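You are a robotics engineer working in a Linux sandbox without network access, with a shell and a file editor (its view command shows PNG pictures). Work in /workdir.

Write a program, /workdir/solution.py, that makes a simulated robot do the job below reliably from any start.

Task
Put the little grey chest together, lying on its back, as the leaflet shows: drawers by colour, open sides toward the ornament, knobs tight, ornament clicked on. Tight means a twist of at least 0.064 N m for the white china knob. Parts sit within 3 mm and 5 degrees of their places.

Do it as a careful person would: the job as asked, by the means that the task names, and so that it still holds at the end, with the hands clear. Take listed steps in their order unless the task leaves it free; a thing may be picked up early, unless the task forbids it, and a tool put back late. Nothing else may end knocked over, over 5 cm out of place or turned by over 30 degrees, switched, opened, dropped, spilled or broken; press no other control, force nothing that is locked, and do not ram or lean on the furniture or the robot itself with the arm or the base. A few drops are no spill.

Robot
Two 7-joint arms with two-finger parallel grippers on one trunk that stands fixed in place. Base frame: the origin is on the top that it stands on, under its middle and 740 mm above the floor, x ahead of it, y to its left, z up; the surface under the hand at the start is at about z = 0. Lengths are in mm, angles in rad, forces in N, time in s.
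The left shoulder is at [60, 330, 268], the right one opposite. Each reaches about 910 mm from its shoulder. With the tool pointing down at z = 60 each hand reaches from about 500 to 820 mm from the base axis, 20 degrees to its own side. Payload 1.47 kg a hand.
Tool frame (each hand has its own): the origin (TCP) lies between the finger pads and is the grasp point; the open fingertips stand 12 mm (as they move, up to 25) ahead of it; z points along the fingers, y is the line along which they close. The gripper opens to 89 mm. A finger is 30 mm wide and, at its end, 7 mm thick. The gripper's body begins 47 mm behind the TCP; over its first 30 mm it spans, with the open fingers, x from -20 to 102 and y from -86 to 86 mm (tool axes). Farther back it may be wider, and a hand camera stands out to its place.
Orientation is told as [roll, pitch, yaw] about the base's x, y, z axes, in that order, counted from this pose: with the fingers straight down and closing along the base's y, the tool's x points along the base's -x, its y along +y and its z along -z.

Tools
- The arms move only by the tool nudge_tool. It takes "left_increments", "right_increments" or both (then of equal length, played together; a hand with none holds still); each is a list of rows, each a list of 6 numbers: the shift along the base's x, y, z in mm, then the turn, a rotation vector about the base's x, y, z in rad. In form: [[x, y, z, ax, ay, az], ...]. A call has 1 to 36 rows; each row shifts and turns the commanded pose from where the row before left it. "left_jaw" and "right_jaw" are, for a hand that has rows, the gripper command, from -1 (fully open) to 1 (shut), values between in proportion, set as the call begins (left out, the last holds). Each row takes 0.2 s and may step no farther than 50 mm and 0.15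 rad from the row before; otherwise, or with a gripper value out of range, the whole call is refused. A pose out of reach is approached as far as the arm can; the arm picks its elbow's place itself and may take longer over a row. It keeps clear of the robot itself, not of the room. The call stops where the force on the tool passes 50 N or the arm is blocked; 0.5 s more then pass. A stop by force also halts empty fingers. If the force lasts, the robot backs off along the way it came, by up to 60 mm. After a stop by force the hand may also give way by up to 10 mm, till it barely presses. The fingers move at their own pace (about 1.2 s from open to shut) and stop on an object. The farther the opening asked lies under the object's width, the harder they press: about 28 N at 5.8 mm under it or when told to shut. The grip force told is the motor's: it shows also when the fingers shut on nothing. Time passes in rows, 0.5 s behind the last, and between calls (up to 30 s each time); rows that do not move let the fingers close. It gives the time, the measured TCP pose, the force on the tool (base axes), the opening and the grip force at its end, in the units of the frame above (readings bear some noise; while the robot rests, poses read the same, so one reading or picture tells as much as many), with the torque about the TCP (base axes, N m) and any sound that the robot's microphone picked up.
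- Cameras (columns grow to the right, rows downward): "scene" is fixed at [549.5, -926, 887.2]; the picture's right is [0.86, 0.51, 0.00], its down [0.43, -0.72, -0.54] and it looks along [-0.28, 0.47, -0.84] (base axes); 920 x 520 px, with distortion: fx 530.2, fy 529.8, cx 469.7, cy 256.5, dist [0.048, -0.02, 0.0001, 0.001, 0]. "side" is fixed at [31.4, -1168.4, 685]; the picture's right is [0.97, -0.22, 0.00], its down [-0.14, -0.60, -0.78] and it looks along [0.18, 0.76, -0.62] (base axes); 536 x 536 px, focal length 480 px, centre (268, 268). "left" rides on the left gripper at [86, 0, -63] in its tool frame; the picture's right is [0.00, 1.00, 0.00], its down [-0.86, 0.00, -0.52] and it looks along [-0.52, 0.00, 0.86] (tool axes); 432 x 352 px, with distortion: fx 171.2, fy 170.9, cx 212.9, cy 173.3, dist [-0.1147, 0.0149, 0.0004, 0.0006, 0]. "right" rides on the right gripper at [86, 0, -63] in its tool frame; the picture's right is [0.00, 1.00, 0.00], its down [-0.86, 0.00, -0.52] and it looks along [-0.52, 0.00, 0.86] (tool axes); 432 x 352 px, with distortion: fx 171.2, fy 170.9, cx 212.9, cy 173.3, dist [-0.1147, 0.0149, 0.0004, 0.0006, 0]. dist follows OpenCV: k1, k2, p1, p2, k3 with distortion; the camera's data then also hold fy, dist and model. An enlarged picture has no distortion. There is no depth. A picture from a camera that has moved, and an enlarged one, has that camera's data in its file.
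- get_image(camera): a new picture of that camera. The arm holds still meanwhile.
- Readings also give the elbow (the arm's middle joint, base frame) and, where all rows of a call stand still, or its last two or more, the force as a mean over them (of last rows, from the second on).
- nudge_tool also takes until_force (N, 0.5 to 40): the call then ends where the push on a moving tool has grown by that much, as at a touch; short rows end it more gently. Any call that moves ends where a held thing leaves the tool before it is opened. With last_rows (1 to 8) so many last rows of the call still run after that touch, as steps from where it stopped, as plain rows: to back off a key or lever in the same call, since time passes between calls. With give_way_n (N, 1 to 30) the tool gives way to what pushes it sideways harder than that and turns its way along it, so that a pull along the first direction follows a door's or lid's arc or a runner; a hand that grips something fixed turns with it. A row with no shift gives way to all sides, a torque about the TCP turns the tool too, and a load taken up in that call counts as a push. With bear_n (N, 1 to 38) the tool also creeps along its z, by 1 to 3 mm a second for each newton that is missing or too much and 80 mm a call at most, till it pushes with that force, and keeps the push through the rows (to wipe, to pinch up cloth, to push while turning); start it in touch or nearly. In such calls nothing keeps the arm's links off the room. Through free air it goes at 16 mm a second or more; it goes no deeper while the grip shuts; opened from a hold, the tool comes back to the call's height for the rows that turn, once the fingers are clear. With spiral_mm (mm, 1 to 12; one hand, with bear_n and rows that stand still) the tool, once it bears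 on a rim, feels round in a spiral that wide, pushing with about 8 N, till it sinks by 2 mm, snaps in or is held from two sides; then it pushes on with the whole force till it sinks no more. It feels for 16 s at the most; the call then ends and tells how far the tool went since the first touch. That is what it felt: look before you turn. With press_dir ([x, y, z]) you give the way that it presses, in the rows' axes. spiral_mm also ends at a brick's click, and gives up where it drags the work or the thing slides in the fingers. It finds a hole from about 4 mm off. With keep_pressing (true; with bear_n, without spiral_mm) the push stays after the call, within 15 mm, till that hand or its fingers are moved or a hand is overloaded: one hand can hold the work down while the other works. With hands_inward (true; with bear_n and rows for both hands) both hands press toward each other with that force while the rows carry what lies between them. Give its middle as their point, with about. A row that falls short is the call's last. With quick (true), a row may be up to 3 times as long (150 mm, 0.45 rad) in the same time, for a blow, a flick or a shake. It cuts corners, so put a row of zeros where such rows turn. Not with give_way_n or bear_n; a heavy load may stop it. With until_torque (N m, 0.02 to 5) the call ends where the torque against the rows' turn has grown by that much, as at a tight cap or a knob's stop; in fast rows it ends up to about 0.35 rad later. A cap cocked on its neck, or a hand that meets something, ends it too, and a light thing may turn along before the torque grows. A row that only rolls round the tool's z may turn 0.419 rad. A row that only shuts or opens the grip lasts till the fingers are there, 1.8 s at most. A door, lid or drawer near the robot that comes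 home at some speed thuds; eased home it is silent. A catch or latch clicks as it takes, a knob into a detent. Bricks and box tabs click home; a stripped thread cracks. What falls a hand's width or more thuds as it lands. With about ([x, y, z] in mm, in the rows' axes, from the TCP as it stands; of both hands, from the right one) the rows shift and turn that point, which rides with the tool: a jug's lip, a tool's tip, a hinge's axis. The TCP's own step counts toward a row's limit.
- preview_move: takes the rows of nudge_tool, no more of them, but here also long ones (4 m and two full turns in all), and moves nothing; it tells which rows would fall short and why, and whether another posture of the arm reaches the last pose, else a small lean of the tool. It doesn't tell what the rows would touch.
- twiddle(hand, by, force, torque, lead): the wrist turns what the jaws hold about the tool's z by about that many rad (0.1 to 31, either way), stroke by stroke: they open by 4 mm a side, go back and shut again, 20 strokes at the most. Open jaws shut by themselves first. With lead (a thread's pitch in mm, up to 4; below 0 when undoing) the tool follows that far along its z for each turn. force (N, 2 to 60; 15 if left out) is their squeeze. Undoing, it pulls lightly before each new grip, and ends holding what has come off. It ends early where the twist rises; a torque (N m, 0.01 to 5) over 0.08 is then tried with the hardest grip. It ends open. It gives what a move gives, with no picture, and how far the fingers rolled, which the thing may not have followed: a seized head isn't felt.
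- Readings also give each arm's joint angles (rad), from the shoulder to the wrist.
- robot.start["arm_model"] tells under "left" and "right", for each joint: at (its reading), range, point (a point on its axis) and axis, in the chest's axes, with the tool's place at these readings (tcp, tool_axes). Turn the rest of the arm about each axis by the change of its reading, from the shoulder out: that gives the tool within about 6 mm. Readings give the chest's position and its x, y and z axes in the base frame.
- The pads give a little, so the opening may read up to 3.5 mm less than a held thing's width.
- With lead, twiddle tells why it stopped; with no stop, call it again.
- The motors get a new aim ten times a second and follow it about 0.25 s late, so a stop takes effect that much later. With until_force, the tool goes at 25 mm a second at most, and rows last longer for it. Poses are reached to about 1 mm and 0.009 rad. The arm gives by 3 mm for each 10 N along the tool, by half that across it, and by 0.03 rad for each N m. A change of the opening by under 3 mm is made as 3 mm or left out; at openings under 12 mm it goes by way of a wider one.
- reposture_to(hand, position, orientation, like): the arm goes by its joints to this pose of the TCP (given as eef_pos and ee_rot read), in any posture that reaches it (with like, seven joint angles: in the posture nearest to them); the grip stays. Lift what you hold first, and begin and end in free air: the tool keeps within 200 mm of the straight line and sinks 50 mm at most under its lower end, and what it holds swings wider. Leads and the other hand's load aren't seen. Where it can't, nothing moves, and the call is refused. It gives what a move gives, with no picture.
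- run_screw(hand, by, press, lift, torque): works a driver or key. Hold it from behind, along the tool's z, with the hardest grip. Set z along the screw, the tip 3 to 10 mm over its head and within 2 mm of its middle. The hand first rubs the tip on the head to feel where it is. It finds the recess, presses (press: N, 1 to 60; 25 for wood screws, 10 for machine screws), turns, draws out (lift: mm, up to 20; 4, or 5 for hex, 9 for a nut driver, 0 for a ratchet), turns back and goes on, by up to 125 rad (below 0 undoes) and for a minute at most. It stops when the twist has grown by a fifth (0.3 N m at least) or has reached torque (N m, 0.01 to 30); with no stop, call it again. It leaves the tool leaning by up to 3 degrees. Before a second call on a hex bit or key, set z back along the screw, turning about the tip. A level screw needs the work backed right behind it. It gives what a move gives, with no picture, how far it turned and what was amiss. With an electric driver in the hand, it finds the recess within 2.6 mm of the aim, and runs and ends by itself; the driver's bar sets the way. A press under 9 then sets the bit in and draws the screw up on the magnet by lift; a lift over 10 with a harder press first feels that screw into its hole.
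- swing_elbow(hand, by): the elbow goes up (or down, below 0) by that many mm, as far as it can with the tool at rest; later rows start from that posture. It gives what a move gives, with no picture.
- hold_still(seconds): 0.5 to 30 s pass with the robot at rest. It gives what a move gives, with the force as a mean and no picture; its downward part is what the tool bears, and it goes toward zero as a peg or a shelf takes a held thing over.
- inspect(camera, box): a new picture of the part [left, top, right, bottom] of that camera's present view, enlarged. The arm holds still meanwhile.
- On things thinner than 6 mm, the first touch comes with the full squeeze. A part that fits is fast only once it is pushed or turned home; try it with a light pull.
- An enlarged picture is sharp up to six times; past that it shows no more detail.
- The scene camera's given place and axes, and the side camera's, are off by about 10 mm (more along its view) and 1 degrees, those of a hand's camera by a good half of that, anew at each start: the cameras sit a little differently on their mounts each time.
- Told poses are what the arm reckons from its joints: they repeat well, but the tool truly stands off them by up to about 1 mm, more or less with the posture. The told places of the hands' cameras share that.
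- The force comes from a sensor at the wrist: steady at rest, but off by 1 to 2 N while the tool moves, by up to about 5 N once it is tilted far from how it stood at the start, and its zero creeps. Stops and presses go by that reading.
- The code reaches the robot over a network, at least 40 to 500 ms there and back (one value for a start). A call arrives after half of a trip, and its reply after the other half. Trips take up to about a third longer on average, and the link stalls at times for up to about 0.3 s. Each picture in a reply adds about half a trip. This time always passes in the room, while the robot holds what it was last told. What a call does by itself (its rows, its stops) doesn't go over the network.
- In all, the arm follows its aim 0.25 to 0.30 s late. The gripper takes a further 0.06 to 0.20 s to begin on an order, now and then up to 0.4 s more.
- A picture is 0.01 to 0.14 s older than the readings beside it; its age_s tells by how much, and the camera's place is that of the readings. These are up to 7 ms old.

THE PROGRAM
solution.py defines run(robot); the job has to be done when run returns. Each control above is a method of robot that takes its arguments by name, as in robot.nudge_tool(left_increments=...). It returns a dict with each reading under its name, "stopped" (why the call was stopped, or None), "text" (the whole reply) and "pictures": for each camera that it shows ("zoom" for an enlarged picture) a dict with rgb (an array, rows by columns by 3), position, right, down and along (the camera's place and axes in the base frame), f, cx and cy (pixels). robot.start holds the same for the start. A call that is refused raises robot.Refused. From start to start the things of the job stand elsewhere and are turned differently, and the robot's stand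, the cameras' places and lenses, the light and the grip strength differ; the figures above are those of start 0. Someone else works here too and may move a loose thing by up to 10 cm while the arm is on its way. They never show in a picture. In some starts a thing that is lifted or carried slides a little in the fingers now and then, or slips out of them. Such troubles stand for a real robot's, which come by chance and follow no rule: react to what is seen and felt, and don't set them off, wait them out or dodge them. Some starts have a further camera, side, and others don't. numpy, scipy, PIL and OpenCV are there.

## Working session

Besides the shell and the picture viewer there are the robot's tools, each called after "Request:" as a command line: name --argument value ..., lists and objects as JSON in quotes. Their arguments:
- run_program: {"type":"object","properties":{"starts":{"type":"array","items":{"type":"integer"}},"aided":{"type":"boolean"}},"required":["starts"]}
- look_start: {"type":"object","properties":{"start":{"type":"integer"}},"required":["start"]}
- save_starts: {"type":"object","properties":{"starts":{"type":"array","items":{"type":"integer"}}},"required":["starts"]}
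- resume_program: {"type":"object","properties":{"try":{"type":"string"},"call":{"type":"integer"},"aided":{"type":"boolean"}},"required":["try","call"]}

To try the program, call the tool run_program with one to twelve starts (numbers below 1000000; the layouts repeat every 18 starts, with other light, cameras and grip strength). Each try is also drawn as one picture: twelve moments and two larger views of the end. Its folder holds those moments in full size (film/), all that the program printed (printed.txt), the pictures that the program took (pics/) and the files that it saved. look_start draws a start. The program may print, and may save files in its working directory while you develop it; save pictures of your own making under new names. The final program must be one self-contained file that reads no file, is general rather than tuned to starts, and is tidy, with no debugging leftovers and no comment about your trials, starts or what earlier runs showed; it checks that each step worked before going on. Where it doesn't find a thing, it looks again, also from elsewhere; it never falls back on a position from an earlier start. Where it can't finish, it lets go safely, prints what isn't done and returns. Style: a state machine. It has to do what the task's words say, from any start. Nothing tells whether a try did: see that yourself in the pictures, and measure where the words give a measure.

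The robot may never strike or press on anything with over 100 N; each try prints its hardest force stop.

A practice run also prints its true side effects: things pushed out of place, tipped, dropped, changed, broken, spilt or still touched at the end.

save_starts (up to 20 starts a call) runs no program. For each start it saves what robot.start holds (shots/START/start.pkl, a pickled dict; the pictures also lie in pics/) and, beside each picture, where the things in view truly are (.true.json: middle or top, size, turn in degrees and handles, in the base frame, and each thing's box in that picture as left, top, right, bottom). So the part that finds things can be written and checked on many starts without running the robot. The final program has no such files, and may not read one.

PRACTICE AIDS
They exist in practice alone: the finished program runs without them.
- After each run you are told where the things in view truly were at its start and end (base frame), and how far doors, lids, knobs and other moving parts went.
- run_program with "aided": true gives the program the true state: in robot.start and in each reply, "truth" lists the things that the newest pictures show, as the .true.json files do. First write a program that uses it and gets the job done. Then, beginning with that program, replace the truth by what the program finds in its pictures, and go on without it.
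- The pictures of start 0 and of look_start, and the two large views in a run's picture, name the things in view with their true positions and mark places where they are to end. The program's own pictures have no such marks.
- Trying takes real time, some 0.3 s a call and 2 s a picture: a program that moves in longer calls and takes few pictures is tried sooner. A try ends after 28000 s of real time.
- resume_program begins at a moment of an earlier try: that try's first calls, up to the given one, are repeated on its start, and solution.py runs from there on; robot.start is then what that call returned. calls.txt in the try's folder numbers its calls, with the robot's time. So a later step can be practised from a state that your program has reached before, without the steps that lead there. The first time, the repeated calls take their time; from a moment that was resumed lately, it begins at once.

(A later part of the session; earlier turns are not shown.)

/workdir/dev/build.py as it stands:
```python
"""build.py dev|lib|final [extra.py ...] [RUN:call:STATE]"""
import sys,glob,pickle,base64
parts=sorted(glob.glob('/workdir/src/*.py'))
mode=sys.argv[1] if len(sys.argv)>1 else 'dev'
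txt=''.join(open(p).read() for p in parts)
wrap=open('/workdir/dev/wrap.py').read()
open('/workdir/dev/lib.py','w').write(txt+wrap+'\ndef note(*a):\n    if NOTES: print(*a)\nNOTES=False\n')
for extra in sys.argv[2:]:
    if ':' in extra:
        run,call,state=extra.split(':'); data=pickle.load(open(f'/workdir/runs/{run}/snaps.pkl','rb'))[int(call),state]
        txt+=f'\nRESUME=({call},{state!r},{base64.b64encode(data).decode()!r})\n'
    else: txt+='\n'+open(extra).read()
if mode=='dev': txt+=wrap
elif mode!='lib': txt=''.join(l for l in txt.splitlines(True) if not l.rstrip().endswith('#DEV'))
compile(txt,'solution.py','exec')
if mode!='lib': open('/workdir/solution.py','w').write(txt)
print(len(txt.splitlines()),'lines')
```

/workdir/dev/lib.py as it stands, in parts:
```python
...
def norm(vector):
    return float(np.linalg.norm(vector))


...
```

View /workdir/v/a.png

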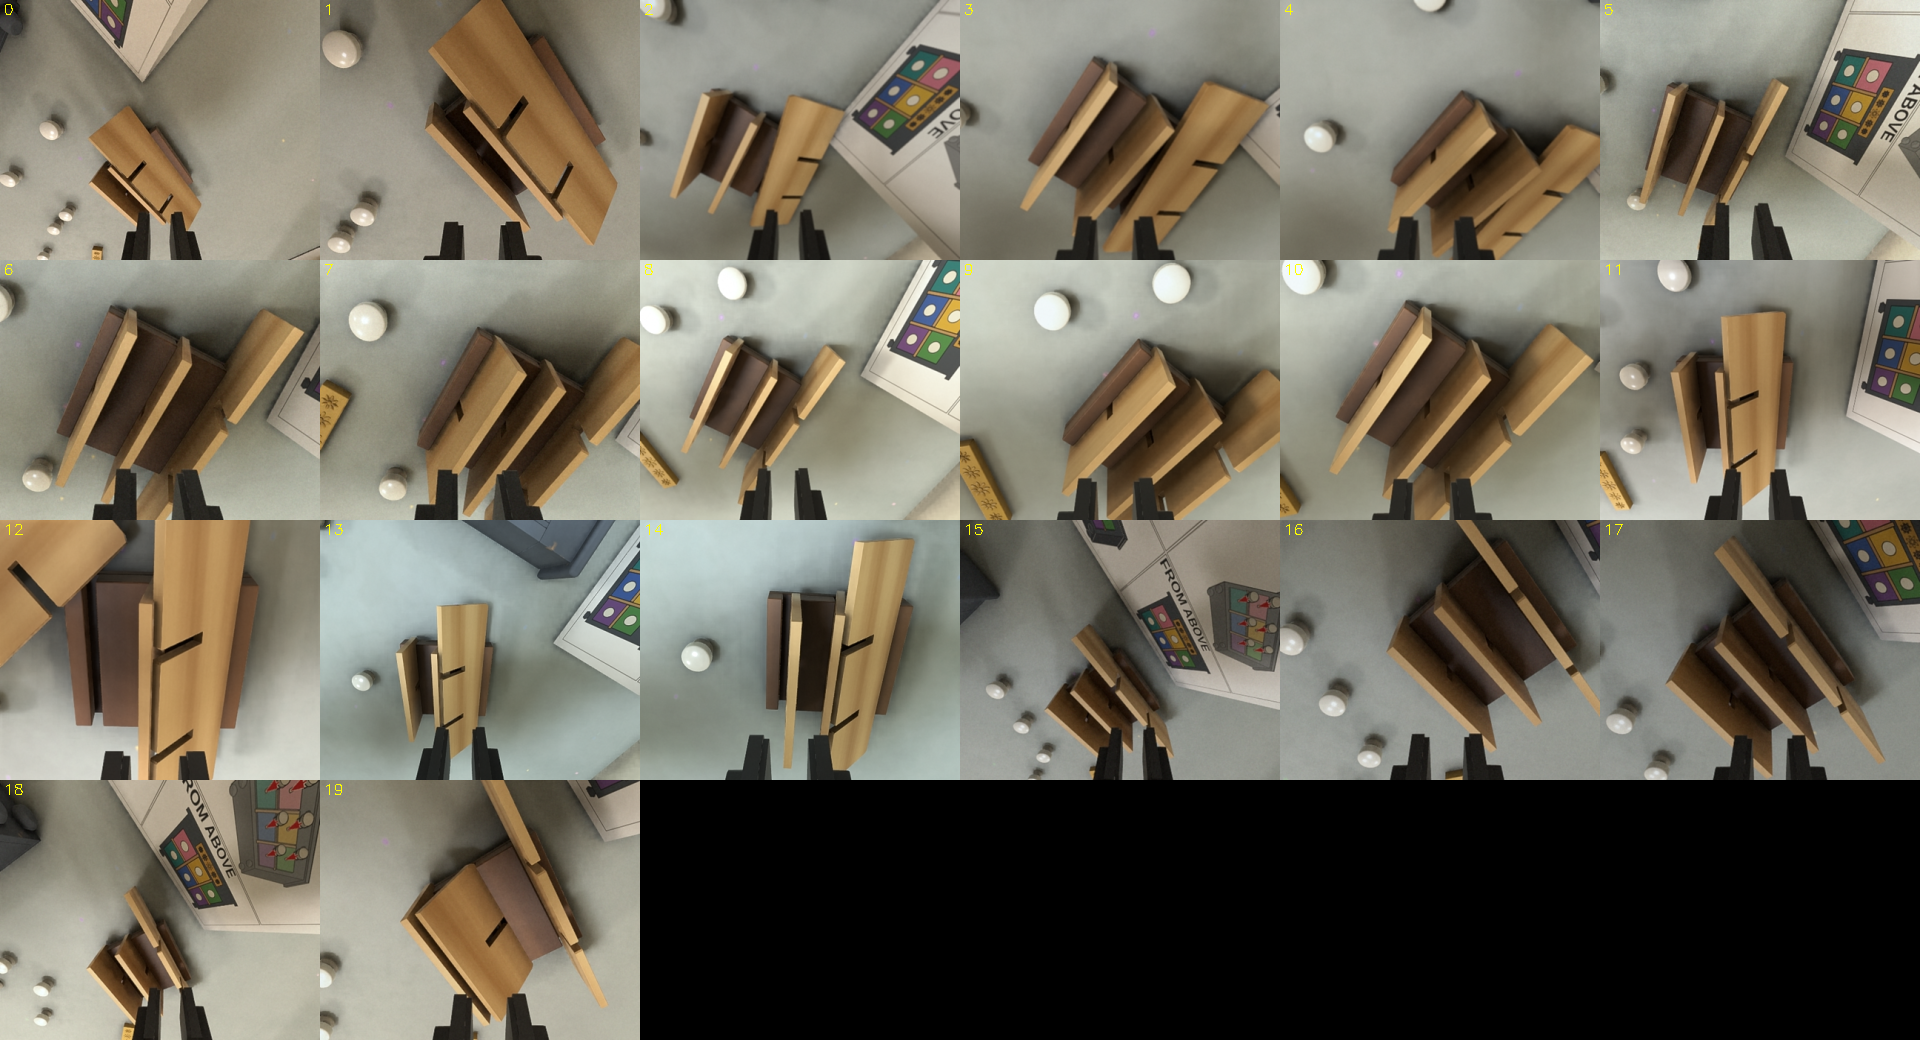

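```bash
cd /workdir && grep -n -B7 -A3 '!!!' runs/023_start3/notes.txt | cut -c1-220; python - <<'EOF'
import json,numpy as np
L=[json.loads(l) for l in open('/workdir/runs/023_start3/log.jsonl')]
for e in L:
    r=e['reply']
    if 'left_force' in r and (max(np.linalg.norm(r['left_force']),np.linalg.norm(r['right_force']))>4 or r.get('stopped') or 'heard' in r['text']): print(e['n'],r['clock'],e['name'],r['left_eef_pos'],r['right_eef_pos'],r['left_force'],r['right_force'],(r.get('stopped') or '')[:60],[l for l in r['text'].splitlines() if 'heard' in l])
EOF
```

```text
136 268.5 nudge_tool [-272.8, 703.6, 329.7] [338.1, -67.4, 265.5] [0.5, -0.2, 0.3] [0.2, -0.4, -0.3]  ['heard: thud']
168 321.5 nudge_tool [308.8, 534.1, 260.1] [-271.9, -703.5, 329.4] [0.6, 0.0, 0.2] [-0.3, 0.1, -0.2]  ['heard: thud']
254 453.5 nudge_tool [315.2, 415.8, 259.6] [-271.9, -703.5, 329.4] [0.5, 0.2, 0.4] [-0.1, 0.5, -0.5]  ['heard: thud']
381 655.4 nudge_tool [390.4, 170.5, 218.6] [-272.8, -702.5, 329.7] [0.3, -0.3, 0.7] [0.1, 0.0, 0.4]  ['heard: thud']
441 744.7 nudge_tool [217.4, 48.9, 204.5] [-272.8, -702.5, 329.7] [0.4, -0.6, 0.9] [-0.3, -0.3, 0.3]  ['heard: thud']
```

View /workdir/runs/023_start3/film.png

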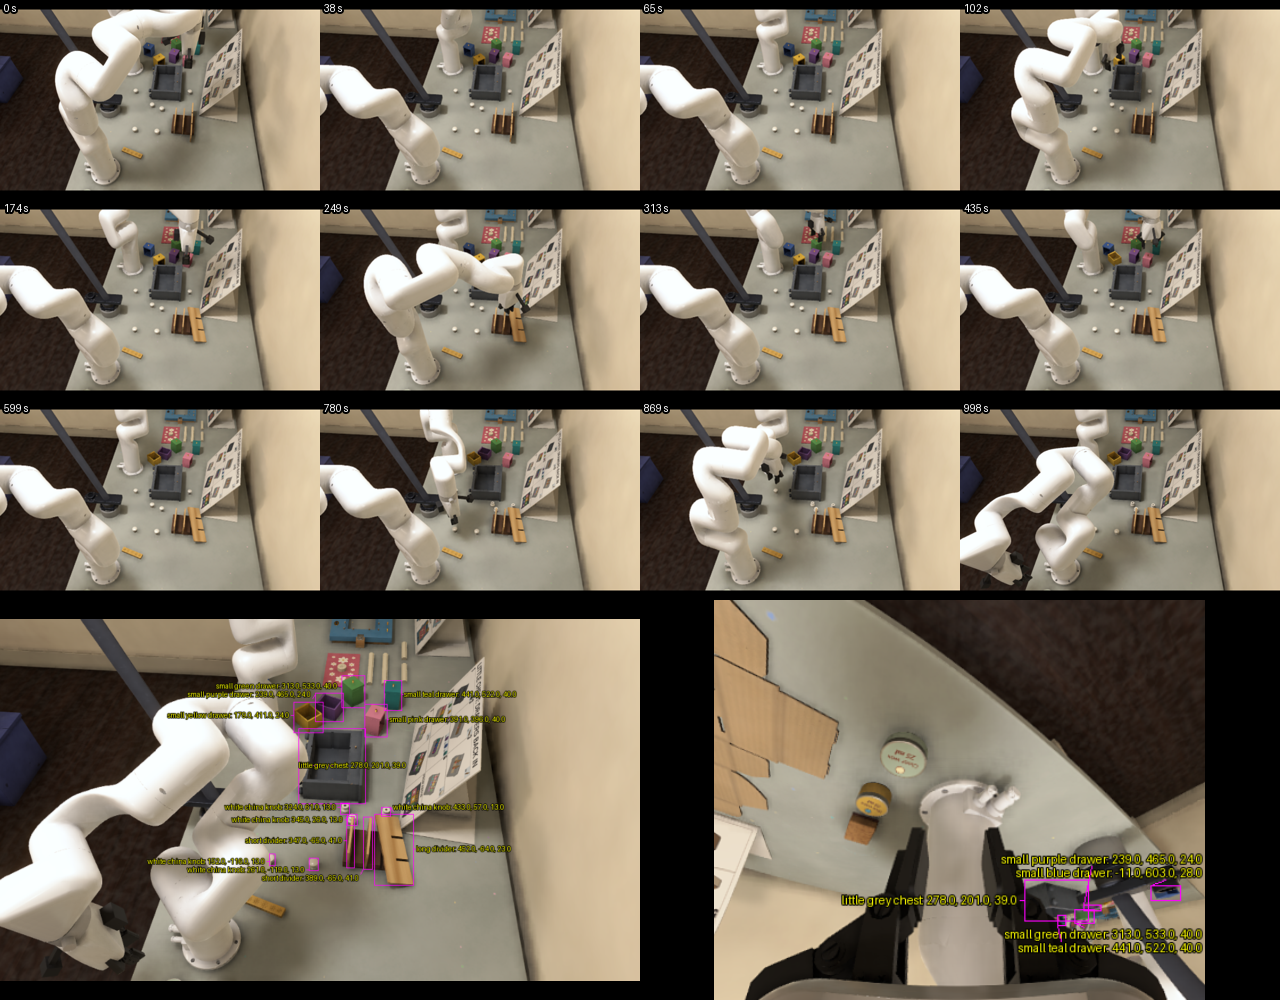

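```bash
cd /workdir; wc -l src/*; python dev/build.py dev; cat src/00_head.py src/10_geom.py src/15_shapes.py
```

```text
   15 src/00_head.py
   89 src/10_geom.py
  184 src/15_shapes.py
  215 src/20_arm.py
  131 src/25_room.py
   57 src/30_view.py
   95 src/32_find.py
  185 src/35_fit.py
  100 src/40_bench.py
  139 src/50_plan.py
  130 src/55_crew.py
  453 src/60_job.py
 1793 total
1847 lines
"""Puts the little grey chest together as its leaflet shows.

Lengths are in mm, angles in rad, forces in N; poses are 4 x 4 matrices in the base frame.
"""

import itertools
import math
from contextlib import contextmanager, suppress
from dataclasses import dataclass, field, replace
from enum import Enum, auto

import cv2
import numpy as np
from scipy import ndimage
from scipy.spatial.transform import Rotation


# ---------------------------------------------------------------- geometry

X, Y, Z = np.eye(3)


def turn(vector):
    """The rotation matrix of a rotation vector."""
    return cv2.Rodrigues(np.asarray(vector, float))[0]


def turn_of(matrix):
    """The rotation vector of a rotation matrix."""
    return Rotation.from_matrix(matrix).as_rotvec()


def frame(place=(0, 0, 0), rotation=None):
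    pose = np.eye(4)
    pose[:3, 3] = place
    if rotation is not None:
        pose[:3, :3] = rotation
    return pose


def flat(x, y, z, yaw):
    """A level pose."""
    return frame((x, y, z), turn(Z * yaw))


def inverse(pose):
    return frame(-pose[:3, :3].T @ pose[:3, 3], pose[:3, :3].T)


def put(pose, points):
    return np.asarray(points, float) @ pose[:3, :3].T + pose[:3, 3]


def shifted(pose, by):
    return frame(pose[:3, 3] + by, pose[:3, :3])


def yaw_of(pose):
    return math.atan2(pose[1, 0], pose[0, 0])


def wrap(angle):
    return (angle + math.pi) % math.tau - math.pi


def norm(vector):
    return float(np.linalg.norm(vector))


def heading(angle):
    return np.array([math.cos(angle), math.sin(angle), 0.0])


def bearing(vector):
    return math.atan2(vector[1], vector[0])


def pointing_down(place, camera_side, lean=0.0):
    """A tool pose; a positive lean tips the hand's body toward its camera's side."""
    return frame(place, turn(Z * camera_side) @ turn(Y * lean) @ np.diag([1.0, -1.0, -1.0]))


def difference(goal, pose):
    """The shift and the turn, in base axes, that take a pose to a goal."""
    return np.r_[goal[:3, 3] - pose[:3, 3], turn_of(goal[:3, :3] @ pose[:3, :3].T)]


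def changed(pose, change):
    """A pose after a shift and a turn in base axes."""
    return frame(pose[:3, 3] + change[:3], turn(change[3:]) @ pose[:3, :3])


def slid(pose, fitted):
    """A pose that lies as it did, but at the place and heading of a fitted one."""
    return changed(pose, difference(fitted, pose) * [1, 1, 0, 0, 0, 1])


def apart(goal, pose, lever):
    """How far two poses differ, as seen from points `lever` mm round them."""
    return norm(difference(goal, pose) * [1, 1, 1, lever, lever, lever])


def unit(vectors):
    return vectors / np.maximum(np.linalg.norm(vectors, axis=-1, keepdims=True), 1e-9)


# ---------------------------------------------------------------- the parts and the leaflet's plan

@dataclass
class Shape:
    """A part's form, with its origin under its middle as it stands in the finished chest."""
    boxes: list                                   # (low, high) corners of its solid pieces
    lines: list = field(default_factory=list)     # the ends of its straight edges
    rounds: list = field(default_factory=list)    # points on its convex, round pieces

    def __post_init__(self):
        self.boxes = np.array(self.boxes, float)
        self.lines = np.array(self.lines, float).reshape(-1, 2, 3)
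        self.low, self.high = self.boxes[:, 0].min(axis=0), self.boxes[:, 1].max(axis=0)
        self.middle = (self.low + self.high) / 2
        self.corners = self.surround(0)

    def surround(self, margin):
        """The corners of a box that stands off it by a margin."""
        return np.array(list(itertools.product(*zip(self.low - margin, self.high + margin))))

    def pieces(self):
        """The points that span each of its convex pieces."""
        return self.rounds + [np.array(list(itertools.product(*box.T))) for box in self.boxes if len(self.lines)]

    def balls(self):
        """Balls (x, y, z, radius) that fill the box round it."""
        grid = [np.linspace(low, high, 2 + int((high - low) / 18)) for low, high in zip(self.low, self.high)]
        return np.array([(*point, 8) for point in itertools.product(*grid)])

    def lying(self, up):
        """Its pose on the bench, its middle over the origin, with this direction of its own pointing up."""
        axis = np.cross(up, Z)
        rotation = turn(unit(axis if norm(axis) else X) * math.atan2(norm(axis), up[2]))
        lowest = (np.vstack(self.pieces()) @ rotation[2]).min()
        return frame(np.r_[-(rotation @ self.middle)[:2], -lowest], rotation)


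def chain(*points):
    return list(zip(points, points[1:]))


def mirrored(lines, axis=0):
    return lines + [np.array(line, float) * (1 - 2 * np.eye(3)[axis]) for line in lines]


def prism(outline, half):
    """The edges of a board with this (x, z) outline, which is mirrored in x."""
    face = chain(*[(x, half, z) for x, z in outline])
    return mirrored(mirrored(face, 1) + [((x, -half, z), (x, half, z)) for x, z in outline if x])


def lathe(profile, x=0.0, y=0.0):
    angles = np.arange(72) * math.tau / 72
    return np.array([(x + radius * math.cos(a), y + radius * math.sin(a), z) for z, radius in profile for a in angles])


RIM, FLOOR, FRONT = 71.0, 5.0, 75.0
PEGS = (32.0, 70.5)
CHEST = Shape(
    boxes=[((-104, -66, 0), (104, 86, FLOOR)), ((-104, -66, 0), (104, -53, RIM)), ((-104, 53, 0), (104, 86, RIM)),
           ((-104, -66, 0), (-93, 86, RIM)), ((93, -66, 0), (104, 86, RIM)), ((-111, 86, 0), (111, 94, 78))],
    lines=mirrored(
        mirrored(chain((0, 53, RIM), (28.5, 53, RIM), (28.5, 53, FLOOR))
                 + chain((35.5, 53, FLOOR), (35.5, 53, RIM), (93, 53, RIM), (93, 3.5, RIM), (93, 3.5, FLOOR)), 1)
        + chain((0, -66, RIM), (104, -66, RIM), (104, 86, RIM))
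        + chain((104, -66, RIM), (104, -66, 0), (104, 86, 0))),
    rounds=[lathe([(RIM, 2.5), (76.6, 2.5), (78, 1.1)], side * PEGS[0], PEGS[1]) for side in (-1, 1)])
LONG_DIVIDER = Shape(
    boxes=[((-95.25, -3, 0), (95.25, 3, 33)), ((-28.5, -3, 0), (28.5, 3, 66)),
           ((-95.25, -3, 0), (-35.5, 3, 66)), ((35.5, -3, 0), (95.25, 3, 66))],
    lines=prism([(0, 0), (95.25, 0), (95.25, 66), (35.5, 66), (35.5, 33), (28.5, 33), (28.5, 66), (0, 66)], 3))
SHORT_DIVIDER = Shape(
    boxes=[((-55.25, -3, 33), (55.25, 3, 66)), ((-55.25, -3, 0), (-3.5, 3, 66)), ((3.5, -3, 0), (55.25, 3, 66))],
    lines=prism([(0, 33), (3.5, 33), (3.5, 0), (55.25, 0), (55.25, 66), (0, 66)], 3))
DRAWER = Shape(
    boxes=[((-28.25, -24.25, 62), (28.25, 24.25, 70)), ((-28.25, -24.25, 0), (28.25, 21.25, 62))],
    lines=mirrored(
        chain((0, -24.25, 70), (28.25, -24.25, 70), (28.25, 24.25, 70), (0, 24.25, 70))
        + chain((28.25, 24.25, 70), (28.25, 24.25, 62), (0, 24.25, 62))
        + chain((28.25, -24.25, 70), (28.25, -24.25, 0), (28.25, 21.25, 0), (0, 21.25, 0))
        + chain((28.25, 21.25, 0), (28.25, 21.25, 62)) + chain((0, -24.25, 0), (28.25, -24.25, 0))
        + chain((0, 21.25, 4), (24.25, 21.25, 4), (24.25, 21.25, 62))),
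    rounds=[lathe([(70, 3), (78, 3), (79, 2)])])
KNOB = Shape(
    boxes=[((-12, -12, 0), (12, 12, 25))],
    rounds=[lathe([(13.5, 11.9), (21.9, 11.9), (23.7, 10.2), (25, 4)]), lathe([(22.2, 11.75)]),
            lathe([(0, 9.4), (4, 9.4)])])
ORNAMENT = Shape(
    boxes=[((-50, -11, 0), (50, 11, 11.5))],
    lines=prism([(0, 0), (50, 0), (50, 11.5), (0, 11.5)], 11))

# A colour is its (red over green, blue over green) logarithm, taken against the table's.
COLOURS = {"pink": (0.47, 0.19), "purple": (0.37, 0.53), "blue": (-0.32, 0.53), "teal": (-0.82, 0.04),
           "green": (-0.43, -0.50), "yellow": (0.20, -0.83), "wood": (0.27, -0.40), "gold": (0.22, -0.58)}


def joined(pieces):
    """One shape made of (shape, pose) pieces that stand square to each other."""
    return Shape(boxes=[np.sort(put(pose, box), axis=0) for shape, pose in pieces for box in shape.boxes],
                 lines=[put(pose, line) for shape, pose in pieces for line in shape.lines])


@dataclass(eq=False)
class Hold:
    """Where the pads pinch a part, the line along which they close, and how far apart they then are."""
    centre: tuple
    across: np.ndarray
    width: float

    @property
    def opening(self):
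        return self.width + 16


@dataclass(eq=False)
class Kind:
    """How parts of one kind lie, are held and go into the chest."""
    shape: Shape
    holds: list         # in which it can be put into its seat
    spare_holds: list   # in which it can only be moved about
    rests: list         # the ways it may lie: what points up, and how many quarter turns set it upright
    twins: tuple        # the turns about its z that leave it the same
    stands: float       # the height of its foot before it is first taken
    entry: float        # the height of its foot where it first meets its seat
    hover: float        # the gap above that from which the seat is sighted
    floor: float        # how low the fingertips may go over the chest
    home: float         # how deep it has to go before it is let go
    press: tuple        # the x on it and the fingers' opening at which its top is pressed and felt

    def all_rests(self):
        """Each pose in which it may lie: as it is supplied, and on the bare bench."""
        return [frame(Z * self.stands)] + [self.shape.lying(up) for up, _ in self.rests[not self.stands:]]

    def nearest_twin(self, pose, other):
        """Of the poses in which a part would look just as in this one, that nearest to another."""
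        twins = [turn_of(pose[:3, :3].T @ other[:3, :3])[2]] if len(self.twins) > 2 else self.twins
        return min((pose @ flat(0, 0, 0, twin) for twin in twins), key=lambda twin: apart(twin, other, 100))


ENDS, ALL_ROUND = (0, math.pi), tuple(np.arange(12) * math.tau / 12)
BOARD_RESTS = [(Z, 0), (X, 1), (-X, 1), (Y, 2), (-Y, 2)]
LONG_DIVIDERS, SHORT_DIVIDERS = (
    Kind(shape, holds=[Hold((0, 0, 56), Y, 6)],
         spare_holds=[Hold((x, 0, z), *grip) for x in (-far, far) for z, grip in ((33, (Z, 66)), (45, (Y, 6)))],
         rests=BOARD_RESTS, twins=ENDS, stands=8, entry=RIM, hover=7, floor=RIM + 1.5, home=38, press=(press, 0))
    for shape, far, press in ((LONG_DIVIDER, 70, 0), (SHORT_DIVIDER, 38, 22)))
DRAWERS = Kind(
    DRAWER, holds=[Hold((0, 0, 62), X, 56.5)],
    spare_holds=[Hold((0, 0, 63), Y, 48.5), Hold((0, -2, 20), X, 56.5)],
    rests=[(Z, 0), (X, 1), (-X, 1), (Y, 1), (0.048 * Z - Y, 1), (0.37 * Y - Z, 2), (-0.37 * Y - Z, 2)],
    twins=(0,), stands=0, entry=RIM, hover=9, floor=FRONT + 1.5, home=30, press=(0, 20))
KNOBS = Kind(
    KNOB, holds=[Hold((0, 0, 17), heading(angle), 24) for angle in ALL_ROUND[:6]], spare_holds=[],
    rests=[(Z, 0), (X + 0.1 * Z, 1), (-Z, 2)],
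    twins=ALL_ROUND, stands=0, entry=FRONT + 9, hover=17, floor=FRONT + 2, home=2.2, press=(0, 0))
ORNAMENTS = Kind(
    ORNAMENT, holds=[Hold((0, 0, 10), Y, 22)],
    spare_holds=[Hold((x, 0, z), *grip) for x in (-33, 33) for z, grip in ((6, (Z, 12)), (10, (Y, 22)))],
    rests=BOARD_RESTS, twins=ENDS, stands=0, entry=78, hover=9, floor=79, home=2.0, press=(0, 0))


@dataclass(eq=False)
class Part:
    name: str
    kind: Kind
    colour: str
    seat: np.ndarray            # its place in the chest's frame, whose y points to the ornament
    pose: np.ndarray = None     # where it was last seen
    seated: bool = False
    done: bool = False


def leaflet():
    """The parts, in the order of the leaflet's steps."""
    cells = {"green": (64, 28), "yellow": (0, 28), "pink": (-64, 28),
             "purple": (64, -28), "blue": (0, -28), "teal": (-64, -28)}
    return ([Part("long divider", LONG_DIVIDERS, "wood", flat(0, 0, FLOOR, 0))]
            + [Part(f"{side} short divider", SHORT_DIVIDERS, "wood", flat(x, 0, FLOOR, math.pi / 2))
               for side, x in (("right", 32), ("left", -32))]
            + [Part(f"{colour} drawer", DRAWERS, colour, flat(*at, FLOOR, 0)) for colour, at in cells.items()]
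            + [Part(f"{colour} drawer's knob", KNOBS, "white", flat(*at, FRONT, 0)) for colour, at in cells.items()]
            + [Part("ornament", ORNAMENTS, "gold", flat(0, PEGS[1], RIM, 0))])
```

```bash
cd /workdir; cat src/20_arm.py src/25_room.py src/30_view.py
```

```text
# ---------------------------------------------------------------- the arms

class Setback(Exception):
    """A step did not work out; the message tells what was seen or felt."""


class Blocked(Setback):
    """An arm did not get where it was sent."""


class Lost(Setback):
    """A part is not where it was thought to be."""


class ChestLost(Setback):
    """The chest is not where it was thought to be."""


def fingertips_ahead(width):
    """How far the fingertips stand ahead of the TCP; the fingers swing on 55 mm links."""
    return math.sqrt(55 ** 2 - (width / 2 - 8.9) ** 2) - 29.44


def hand_balls(width):
    """Balls (x, y, z, radius) in the tool frame that fill the hand and its camera."""
    tip, half = fingertips_ahead(width), width / 2
    balls = [(86, 0, -69, 22), (62, 0, -98, 16), (0, 0, -78, 34), (0, 0, -115, 50), (0, 0, -170, 48)]
    for side in (-1, 1):
        for x in (-11.5, 0, 11.5):
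            balls += [(x, side * (half + 3.5), tip - back, 3.5) for back in (3.5, 10)]
            balls += [(x * 0.8, side * (half + 5.5), tip - back, 5.5) for back in (19, 28)]
        balls += [(x, side * (half + 9), tip - 42, 10) for x in (-6, 6)]
        balls += [(0, side * (half + 14), tip - 58, 17), (0, side * (half / 2 + 42), -68, 21)]
    return np.array(balls)


def carried(pose, balls):
    return np.c_[put(pose, balls[:, :3]), balls[:, 3]]


def between(start, end, count, radius):
    return np.c_[np.linspace(start, end, count), np.full(count, radius)]


class Arm:
    """One arm: its readings, its kinematics and its plain moves."""

    # The forearm's roll picks the posture; rolled over, the hand gets close to its own base.
    ROLLS = (0.0, 0.3, -0.3, 2.65, -2.65, 0.9, -0.9, 1.6, -1.6)

    def __init__(self, robot, name):
        self.robot, self.name, self.reply = robot, name, robot.start
        model = robot.start["arm_model"][name]
        trunk = frame(robot.start["chest position"], np.array(robot.start["chest axes"]).T)
        self.rest = np.array(model["at"], float)
        self.low, self.high = np.array(model["range"], float).T
        self.points = put(trunk, model["point"])
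        self.axes = np.array(model["axis"], float) @ trunk[:3, :3].T
        self.axes /= np.linalg.norm(self.axes, axis=1, keepdims=True)
        self.tool = trunk @ frame(model["tcp"], Rotation.from_matrix(np.array(model["tool_axes"]).T).as_matrix())
        self.base = self.points[0] * [1, 1, 0]
        self.side = np.sign(self.base[1])
        self.column = between(self.base + 20 * Z, self.points[0], 7, 52)
        self.aim = self.pose        # where the tool would stand if its joints did not stick
        self.mount = np.eye(4)      # how its camera truly sits against the told pose
        self.view = None            # its camera's last whole picture
        self.load = None            # the part in its fingers
        self.taken = None           # that part's pose in the tool frame as it was taken
        self.held = None            # and as it was last measured
        self.gripped = 0.0          # the opening on that part
        self.way_in = None          # the Reach by which it came down to the bench

    def reading(self, what):
        return np.array(self.reply[f"{self.name}_{what}"], float)

    @property
    def pose(self):
        rotation = Rotation.from_euler("xyz", self.reading("ee_rot")).as_matrix()
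        return frame(self.reading("eef_pos"), rotation * [-1, 1, -1])

    @property
    def joints(self):
        return self.reading("joint angles")

    @property
    def width(self):
        return float(self.reading("width"))

    def forward(self, joints):
        """The tool's pose and each joint's point and axis at these joint angles."""
        rotation, place, points, axes = np.eye(3), np.zeros(3), [], []
        for point, axis, angle in zip(self.points, self.axes, joints - self.rest):
            points.append(rotation @ point + place)
            axes.append(rotation @ axis)
            rotation = rotation @ turn(axis * angle)
            place = points[-1] - rotation @ point
        return frame(place, rotation) @ self.tool, np.array(points), np.array(axes)

    def within_range(self, joints):
        return (joints > self.low + 0.03).all() and (joints < self.high - 0.03).all() and joints[3] > 0.35

    def solve(self, goal, roll, seed=None):
        """Joint angles for a tool pose with this roll of the forearm, or None."""
        fresh = seed is None
        if fresh:
            out = bearing(goal[:3, 3] - 150 * goal[:3, 2] - self.base) * self.axes[0, 2]
            swivel = -0.9 * np.sign(roll)
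            rolled_over = (out - swivel, -0.4, swivel, 2.6, roll, -0.7, 0)
            seed = np.array(rolled_over if abs(roll) > 2 else (out, -0.1, 0, 2.0, roll, 1.0, 0), float)
            pose, _, axes = self.forward(seed)
            seed[6] += difference(goal, pose)[3:] @ axes[6]
        joints, free = np.array(seed), [0, 1, 2, 3, 5, 6]
        for _ in range(30):
            pose, points, axes = self.forward(joints)
            error = difference(goal, pose) * [1, 1, 1, 300, 300, 300]
            if norm(error) < 0.3:
                joints[[0, 2, 6]] = wrap(joints[[0, 2, 6]]) if fresh else joints[[0, 2, 6]]
                return joints if self.within_range(joints) and abs(joints[2]) < 1.9 else None
            slope = np.hstack([np.cross(axes, pose[:3, 3] - points), axes * 300])[free]
            step = np.linalg.solve(slope @ slope.T + 25 * np.eye(6), slope @ error)
            joints[free] += step / max(1, 2 * abs(step).max())
        return None

    def links(self, joints):
        """Nine balls round the shoulder and the upper arm, then those round the forearm and the wrist."""
        pose, points, axes = self.forward(joints)
        up = 70 * unit(points[2] - points[1])
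        return np.vstack([between(cheek, cheek + up, 2, 68) for cheek in points[1] + np.outer((-40, 40), axes[1])]
                         + [between(points[1], points[2], 5, 70), between(points[3], points[4], 6, 65),
                            between(points[5], pose[:3, 3] - 235 * pose[:3, 2], 2, 52)])

    def body(self):
        """Balls round all of the arm as it stands, but for its camera and the slit that it sees through."""
        hand = hand_balls(max(self.width, 20))[2:]
        return np.vstack([self.column, self.links(self.joints), carried(self.pose, hand)])

    def load_balls(self):
        """Balls in the tool frame that fill what the fingers hold."""
        return carried(self.held, self.load.kind.shape.balls()) if self.load else np.zeros((0, 4))

    def call(self, control, expected=None, **arguments):
        """Calls one of the robot's controls and makes sure that the fingers still have their load."""
        self.reply = getattr(self.robot, control)(**arguments)
        if expected is None or self.reply["stopped"] or apart(expected, self.pose, 100) > 3:
            self.aim = self.pose
        else:
            self.aim = changed(expected, difference(self.pose, expected) * [0.4, 0.4, 0.4, 0.2, 0.2, 0.2])
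        if self.load and self.width < self.gripped - 2.5:
            part, self.load = self.load, None
            part.pose = self.pose @ self.held
            raise Lost(f"the {part.name} left the fingers")
        return self.reply

    def rows(self, rows, opening=None, **options):
        """Plays rows of increments; an opening in mm, if given, is set as they begin."""
        options[f"{self.name}_increments"] = np.asarray(rows, float).tolist()
        if opening is not None:
            options[f"{self.name}_jaw"] = float(np.clip(1 - opening / 44.4, -1, 1))
        return self.call("nudge_tool", changed(self.aim, np.sum(rows, axis=0)), **options)

    def step(self, change, pace=25.0, **options):
        """Shifts and turns the tool in even rows of at most `pace` mm; tells whether it went all the way."""
        count = math.ceil(max(norm(change[:3]) / pace, norm(change[3:]) / 0.12, 1))
        for first in range(0, count, 36):
            if self.rows([change / count] * min(count - first, 36), **options)["stopped"]:
                return False
        return True

    def move(self, goal, pace=25.0, **options):
        return self.step(difference(goal, self.aim), pace, **options)

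    def sink_to(self, height, pace, **options):
        return self.step(np.r_[0, 0, height - self.aim[2, 3], 0, 0, 0], pace, **options)

    def go(self, goal, pace=25.0, **options):
        """A straight move that has to get there."""
        if not self.move(goal, pace, **options) or apart(goal, self.pose, 100) > 6:
            raise Blocked(f"the {self.name} hand fell short: {self.reply['stopped'] or 'out of reach'}")

    def settle(self, goal, points, within):
        """Sends the tool to a pose again and again, till these points on it stand right as seen from above."""
        for _ in range(5):
            self.move(goal, 4)
            if np.linalg.norm((put(self.pose, points) - put(goal, points))[:, :2], axis=1).max() < within:
                return

    def set_opening(self, opening):
        self.rows([np.zeros(6)], opening)

    def legs(self, start, end):
        """Postures on the way to `end`, so close that between them the tool keeps near the straight line."""
        path = np.array([self.forward(joints)[0][:3, 3] for joints in np.linspace(start, end, 9)])
        astray = np.linalg.norm(path - np.linspace(path[0], path[-1], 9), axis=1).max()
        if astray < 170 and path[:, 2].min() > path[[0, -1], 2].min() - 35:
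            return [end]
        return self.legs(start, (start + end) / 2) + self.legs((start + end) / 2, end)

    def reposture(self, end, last_pose=None, halvings=3):
        """Goes by the joints to a posture; `last_pose` is the tool's exact pose there, if that matters."""
        for joints in self.legs(self.joints, end):
            goal = last_pose if joints is end and last_pose is not None else self.forward(joints)[0]
            angles = Rotation.from_matrix(goal[:3, :3] * [-1, 1, -1]).as_euler("xyz")
            try:
                self.call("reposture_to", goal, hand=self.name, position=goal[:3, 3].tolist(),
                          orientation=angles.tolist(), like=joints.tolist())
            except self.robot.Refused:
                note("   refused", halvings, self.joints.round(2), joints.round(2))  #DEV
                if not halvings:
                    raise
                self.reposture((self.joints + joints) / 2, None, halvings - 1)
                self.reposture(joints, goal, halvings - 1)
            if apart(goal, self.pose, 100) > 10:
                raise Blocked(f"the {self.name} arm stopped on its way: {self.reply['stopped']}")


# ---------------------------------------------------------------- room to move

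TRAVEL = 240.0      # the TCP's height for crossing the bench
STAND_OFF = 85.0    # from this far back along the tool a thing is looked at and approached
BERTH = 20.0        # with less between its own parts, the robot may refuse a move

# Boxes as (pose, low, high): the walls, and the foot, plate and pole of the robot's mast.
FIXTURES = [(np.eye(4), (650, -2000, 0), (900, 2000, 2000)), (np.eye(4), (-2000, 900, 0), (2000, 1200, 2000)),
            (np.eye(4), (-46, -46, 0), (46, 46, 85)), (np.eye(4), (-120, -31, 83), (66, 31, 106)),
            (frame((0, 0, 100), turn(Y * -0.2)), (-18, -18, 0), (18, 18, 900))]


def leaflet_gap(balls):
    """How far balls are from the strip along the wall where leaflets lean back on their stands."""
    return (np.maximum((470 - balls[:, 0]) * 0.87 + balls[:, 2] * 0.5, balls[:, 2] - 280) - balls[:, 3]).min()


def ball_gap(balls, others):
    apart = np.linalg.norm(balls[:, None, :3] - others[None, :, :3], axis=2)
    return (apart - balls[:, None, 3] - others[None, :, 3]).min()


@dataclass
class Reach:
    """An arm's way down to a pose: high above the bench, then just short of the pose, then at it."""
    arm: Arm
    joints: np.ndarray      # the posture at `high`
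    high: np.ndarray
    near: np.ndarray
    goal: np.ndarray
    merit: float


class Room:
    """What one arm has to keep clear of: the fixtures, these (shape, pose) things, itself and the other arm."""

    def __init__(self, arm, other, other_joints, things):
        self.arm, self.bases = arm, (arm.base, other.base)
        self.columns = np.vstack([arm.column, other.column]) + [0, 0, 0, 23]
        self.other = np.vstack([other.column, other.links(other_joints),
                                carried(other.forward(other_joints)[0], hand_balls(89))])
        boxes = FIXTURES + [(pose, *box) for shape, pose in things for box in shape.boxes]
        self.frames = np.array([inverse(pose) for pose, _, _ in boxes])
        self.low, self.high = (np.array([box[k] for box in boxes], float)[:, None] for k in (1, 2))

    def gap(self, balls):
        local = balls[:, :3] @ self.frames[:, :3, :3].transpose(0, 2, 1) + self.frames[:, None, :3, 3]
        out = np.maximum(self.low - local, local - self.high)
        away = np.linalg.norm(np.maximum(out, 0), axis=2) + np.minimum(out.max(axis=2), 0)
        return (away - balls[:, 3]).min()

    def posture_gaps(self, joints, hand):
        """The gaps between the arm's links and things, the hand and its own arm, and the two arms."""
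        links = self.arm.links(joints)
        return (min(self.gap(links), (links[:, 2] - links[:, 3]).min()),
                min(ball_gap(hand, np.vstack([self.columns, links[:9]])), 250 * (3.1 - joints[3])),
                ball_gap(np.vstack([hand, links]), self.other))

    def overhead(self, pose):
        """The pose brought up to the height for crossing, and out from the arms' bases and the mast."""
        place = pose[:3, 3] * [1, 1, 0]
        for base, least in ((self.bases[0], 210), (self.bases[1], 240), (np.zeros(3), 130)):
            place = base + unit(place - base) * max(norm(place - base), least)
        return frame(place + Z * max(pose[2, 3], TRAVEL), pose[:3, :3])

    def reach(self, goal, opening, beyond, rolls):
        """The way down to a pose and on through the poses `beyond` it, or None if there is none."""
        near = goal @ frame((0, 0, -STAND_OFF))
        high = self.overhead(near)
        poses = [high, frame((high + near)[:3, 3] / 2, goal[:3, :3]), near,
                 goal @ frame((0, 0, -55)), goal @ frame((0, 0, -25)), goal, *beyond]
        if max(norm(pose[:3, 3] - 220 * pose[:3, 2] - self.arm.points[1]) for pose in poses) > 800:
            return None
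        hands = [carried(pose, hand_balls(opening)) for pose in poses]
        swept = np.vstack(hands)
        gap = self.gap(swept)
        if gap < 2 or (swept[:, 2] - swept[:, 3]).min() < 0.5 or ball_gap(swept, self.columns) < 0:
            return None
        for roll in rolls:
            postures, berth = [], BERTH
            for pose, hand in zip(poses, hands):
                joints = self.arm.solve(pose, roll, postures[-1] if postures else None)
                gaps = [-1] if joints is None else self.posture_gaps(joints, hand)
                if min(gaps) < 0:
                    break
                postures.append(joints)
                berth = min(berth, *gaps)
            else:
                stretch = max(0.0, 1.1 - min(joints[3] for joints in postures))
                merit = (min(gap, 22) + 0.4 * min(leaflet_gap(swept), 15) + 1.5 * (berth - BERTH)
                         - 5 * abs(roll) - 25 * stretch)
                return Reach(self.arm, postures[0], high, near, goal, merit)
        return None

    def gaps(self, joints, balls):
        """In a posture for crossing: the gap to anything solid, and that to the leaflets' strip."""
        hand = carried(self.arm.forward(joints)[0], balls)
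        links, own, other = self.posture_gaps(joints, hand)
        lowest = (hand[:, 2] - hand[:, 3]).min()
        return np.array([min(self.gap(hand), links, own - BERTH, other - 2 * BERTH, lowest - 90), leaflet_gap(hand)])

    def drawn_in(self, joints):
        """A posture like this one with the hand higher and at an easy distance from its base."""
        pose = self.arm.forward(joints)[0]
        out = (pose[:3, 3] - self.arm.base) * [1, 1, 0]
        place = self.arm.base + unit(out) * np.clip(norm(out), 250, 330) + Z * 340
        return self.arm.solve(frame(place, pose[:3, :3]), joints[4], joints)

    def ways(self, end, balls):
        """Lists of postures that take the arm, with these balls round its hand, safely to a posture."""
        start, chance = self.arm.joints, np.random.default_rng(0)
        least = np.minimum(np.minimum(self.gaps(start, balls), self.gaps(end, balls)) - 8, 12)

        def free(*way):
            if any(joints is None or not self.arm.within_range(joints) for joints in way[1:]):
                return False
            postures = [joints for a, b in chain(*way) for joints in np.linspace(a, b, 2 + int(abs(b - a).max() / 0.12))]
            return all((self.gaps(joints, balls) > least).all() for joints in chance.permutation(postures))

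        first, last = self.drawn_in(start), self.drawn_in(end)
        yield from (way + [end] for way in ([], [first], [last], [first, last]) if free(start, *way, end))
        branches = [[start]]
        for count in range(1200):
            branch = branches[chance.integers(len(branches))] if count > 150 else branches[0]
            via = branch[-1] + chance.uniform(0, 0.8) * (end - branch[-1]) + chance.normal(0, 0.35, 7)
            if free(branch[-1], via):
                branches += [branch + [via]] if len(branch) < 3 else []
                if free(via, end):
                    yield branch[1:] + [via, end]


# ---------------------------------------------------------------- pictures

class View:
    """One picture of a hand camera; `mount` corrects the camera's told pose."""

    def __init__(self, picture, mount, robot_balls):
        axes = Rotation.from_matrix(np.array([picture["right"], picture["down"], picture["along"]]).T)
        self.told, self.mount = frame(picture["position"], axes.as_matrix()), mount
        self.focal = np.array([picture["f"], picture.get("fy", picture["f"])], float)
        self.centre = np.array([picture["cx"], picture["cy"]], float)
        self.lens = np.array(picture["dist"] if picture.get("dist") is not None else np.zeros(5), float)
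        self.image = cv2.GaussianBlur(np.asarray(picture["rgb"], np.float32), (0, 0), 0.7)
        self.size = np.array(self.image.shape[1::-1])
        self.gradients = [cv2.Scharr(self.image, cv2.CV_32F, dx, 1 - dx, scale=1 / 32) for dx in (1, 0)]
        self.grain = max(1.0, 1.3 * float(np.median(np.linalg.norm(self.gradients[0], axis=2))))
        self.range = self.range_to(robot_balls)

    @property
    def pose(self):
        return self.told @ self.mount

    def pixels(self, points, pose=None):
        """Where points fall in the picture; those behind the camera fall far outside."""
        local = put(inverse(self.pose if pose is None else pose), points)
        ideal = local[..., :2] / np.maximum(local[..., 2:], 1e-3)
        squared = np.minimum((ideal ** 2).sum(axis=-1, keepdims=True), 5)
        k1, k2, p1, p2, _ = self.lens
        a, b = np.clip(ideal[..., :1], -3, 3), np.clip(ideal[..., 1:], -3, 3)
        skew = np.concatenate([2 * p1 * a * b + p2 * (squared + 2 * a * a),
                               p1 * (squared + 2 * b * b) + 2 * p2 * a * b], axis=-1)
        bent = ideal * (1 + k1 * squared + k2 * squared ** 2) + skew
        return np.clip(bent * self.focal + self.centre, -9e3, 9e3)

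    def rays(self, pixels):
        matrix = np.array([[self.focal[0], 0, self.centre[0]], [0, self.focal[1], self.centre[1]], [0, 0, 1]])
        ideal = cv2.undistortPoints(np.asarray(pixels, float).reshape(-1, 1, 2), matrix, self.lens)[:, 0]
        return unit(np.c_[ideal, np.ones(len(ideal))]) @ self.pose[:3, :3].T

    def range_to(self, balls):
        """For every fourth pixel, how far the view is free of the robot."""
        grid = np.stack(np.meshgrid(np.arange(0, self.size[0], 4), np.arange(0, self.size[1], 4)), axis=-1)
        rays, to_balls = self.rays(grid + 1.5), balls[:, :3] - self.pose[:3, 3]
        ahead = rays @ to_balls.T
        hit = (ahead > balls[:, 3]) & ((to_balls ** 2).sum(axis=1) - ahead ** 2 < (balls[:, 3] + 1) ** 2)
        return np.where(hit, ahead - balls[:, 3] / 2, 1e4).min(axis=1).reshape(grid.shape[:2])

    def sees(self, points, border=2):
        pixels = self.pixels(points)
        inside = ((pixels >= border) & (pixels <= self.size - 1 - border)).all(axis=-1)
        column, row = np.moveaxis(np.clip(pixels, 0, self.size - 1).astype(int) // 4, -1, 0)
        return inside & (np.linalg.norm(points - self.pose[:3, 3], axis=-1) < self.range[row, column])

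    def sample(self, pixels, image=None, method=cv2.INTER_LINEAR):
        return cv2.remap(self.image if image is None else image, np.asarray(pixels, np.float32), None, method,
                         borderMode=cv2.BORDER_REPLICATE)
```

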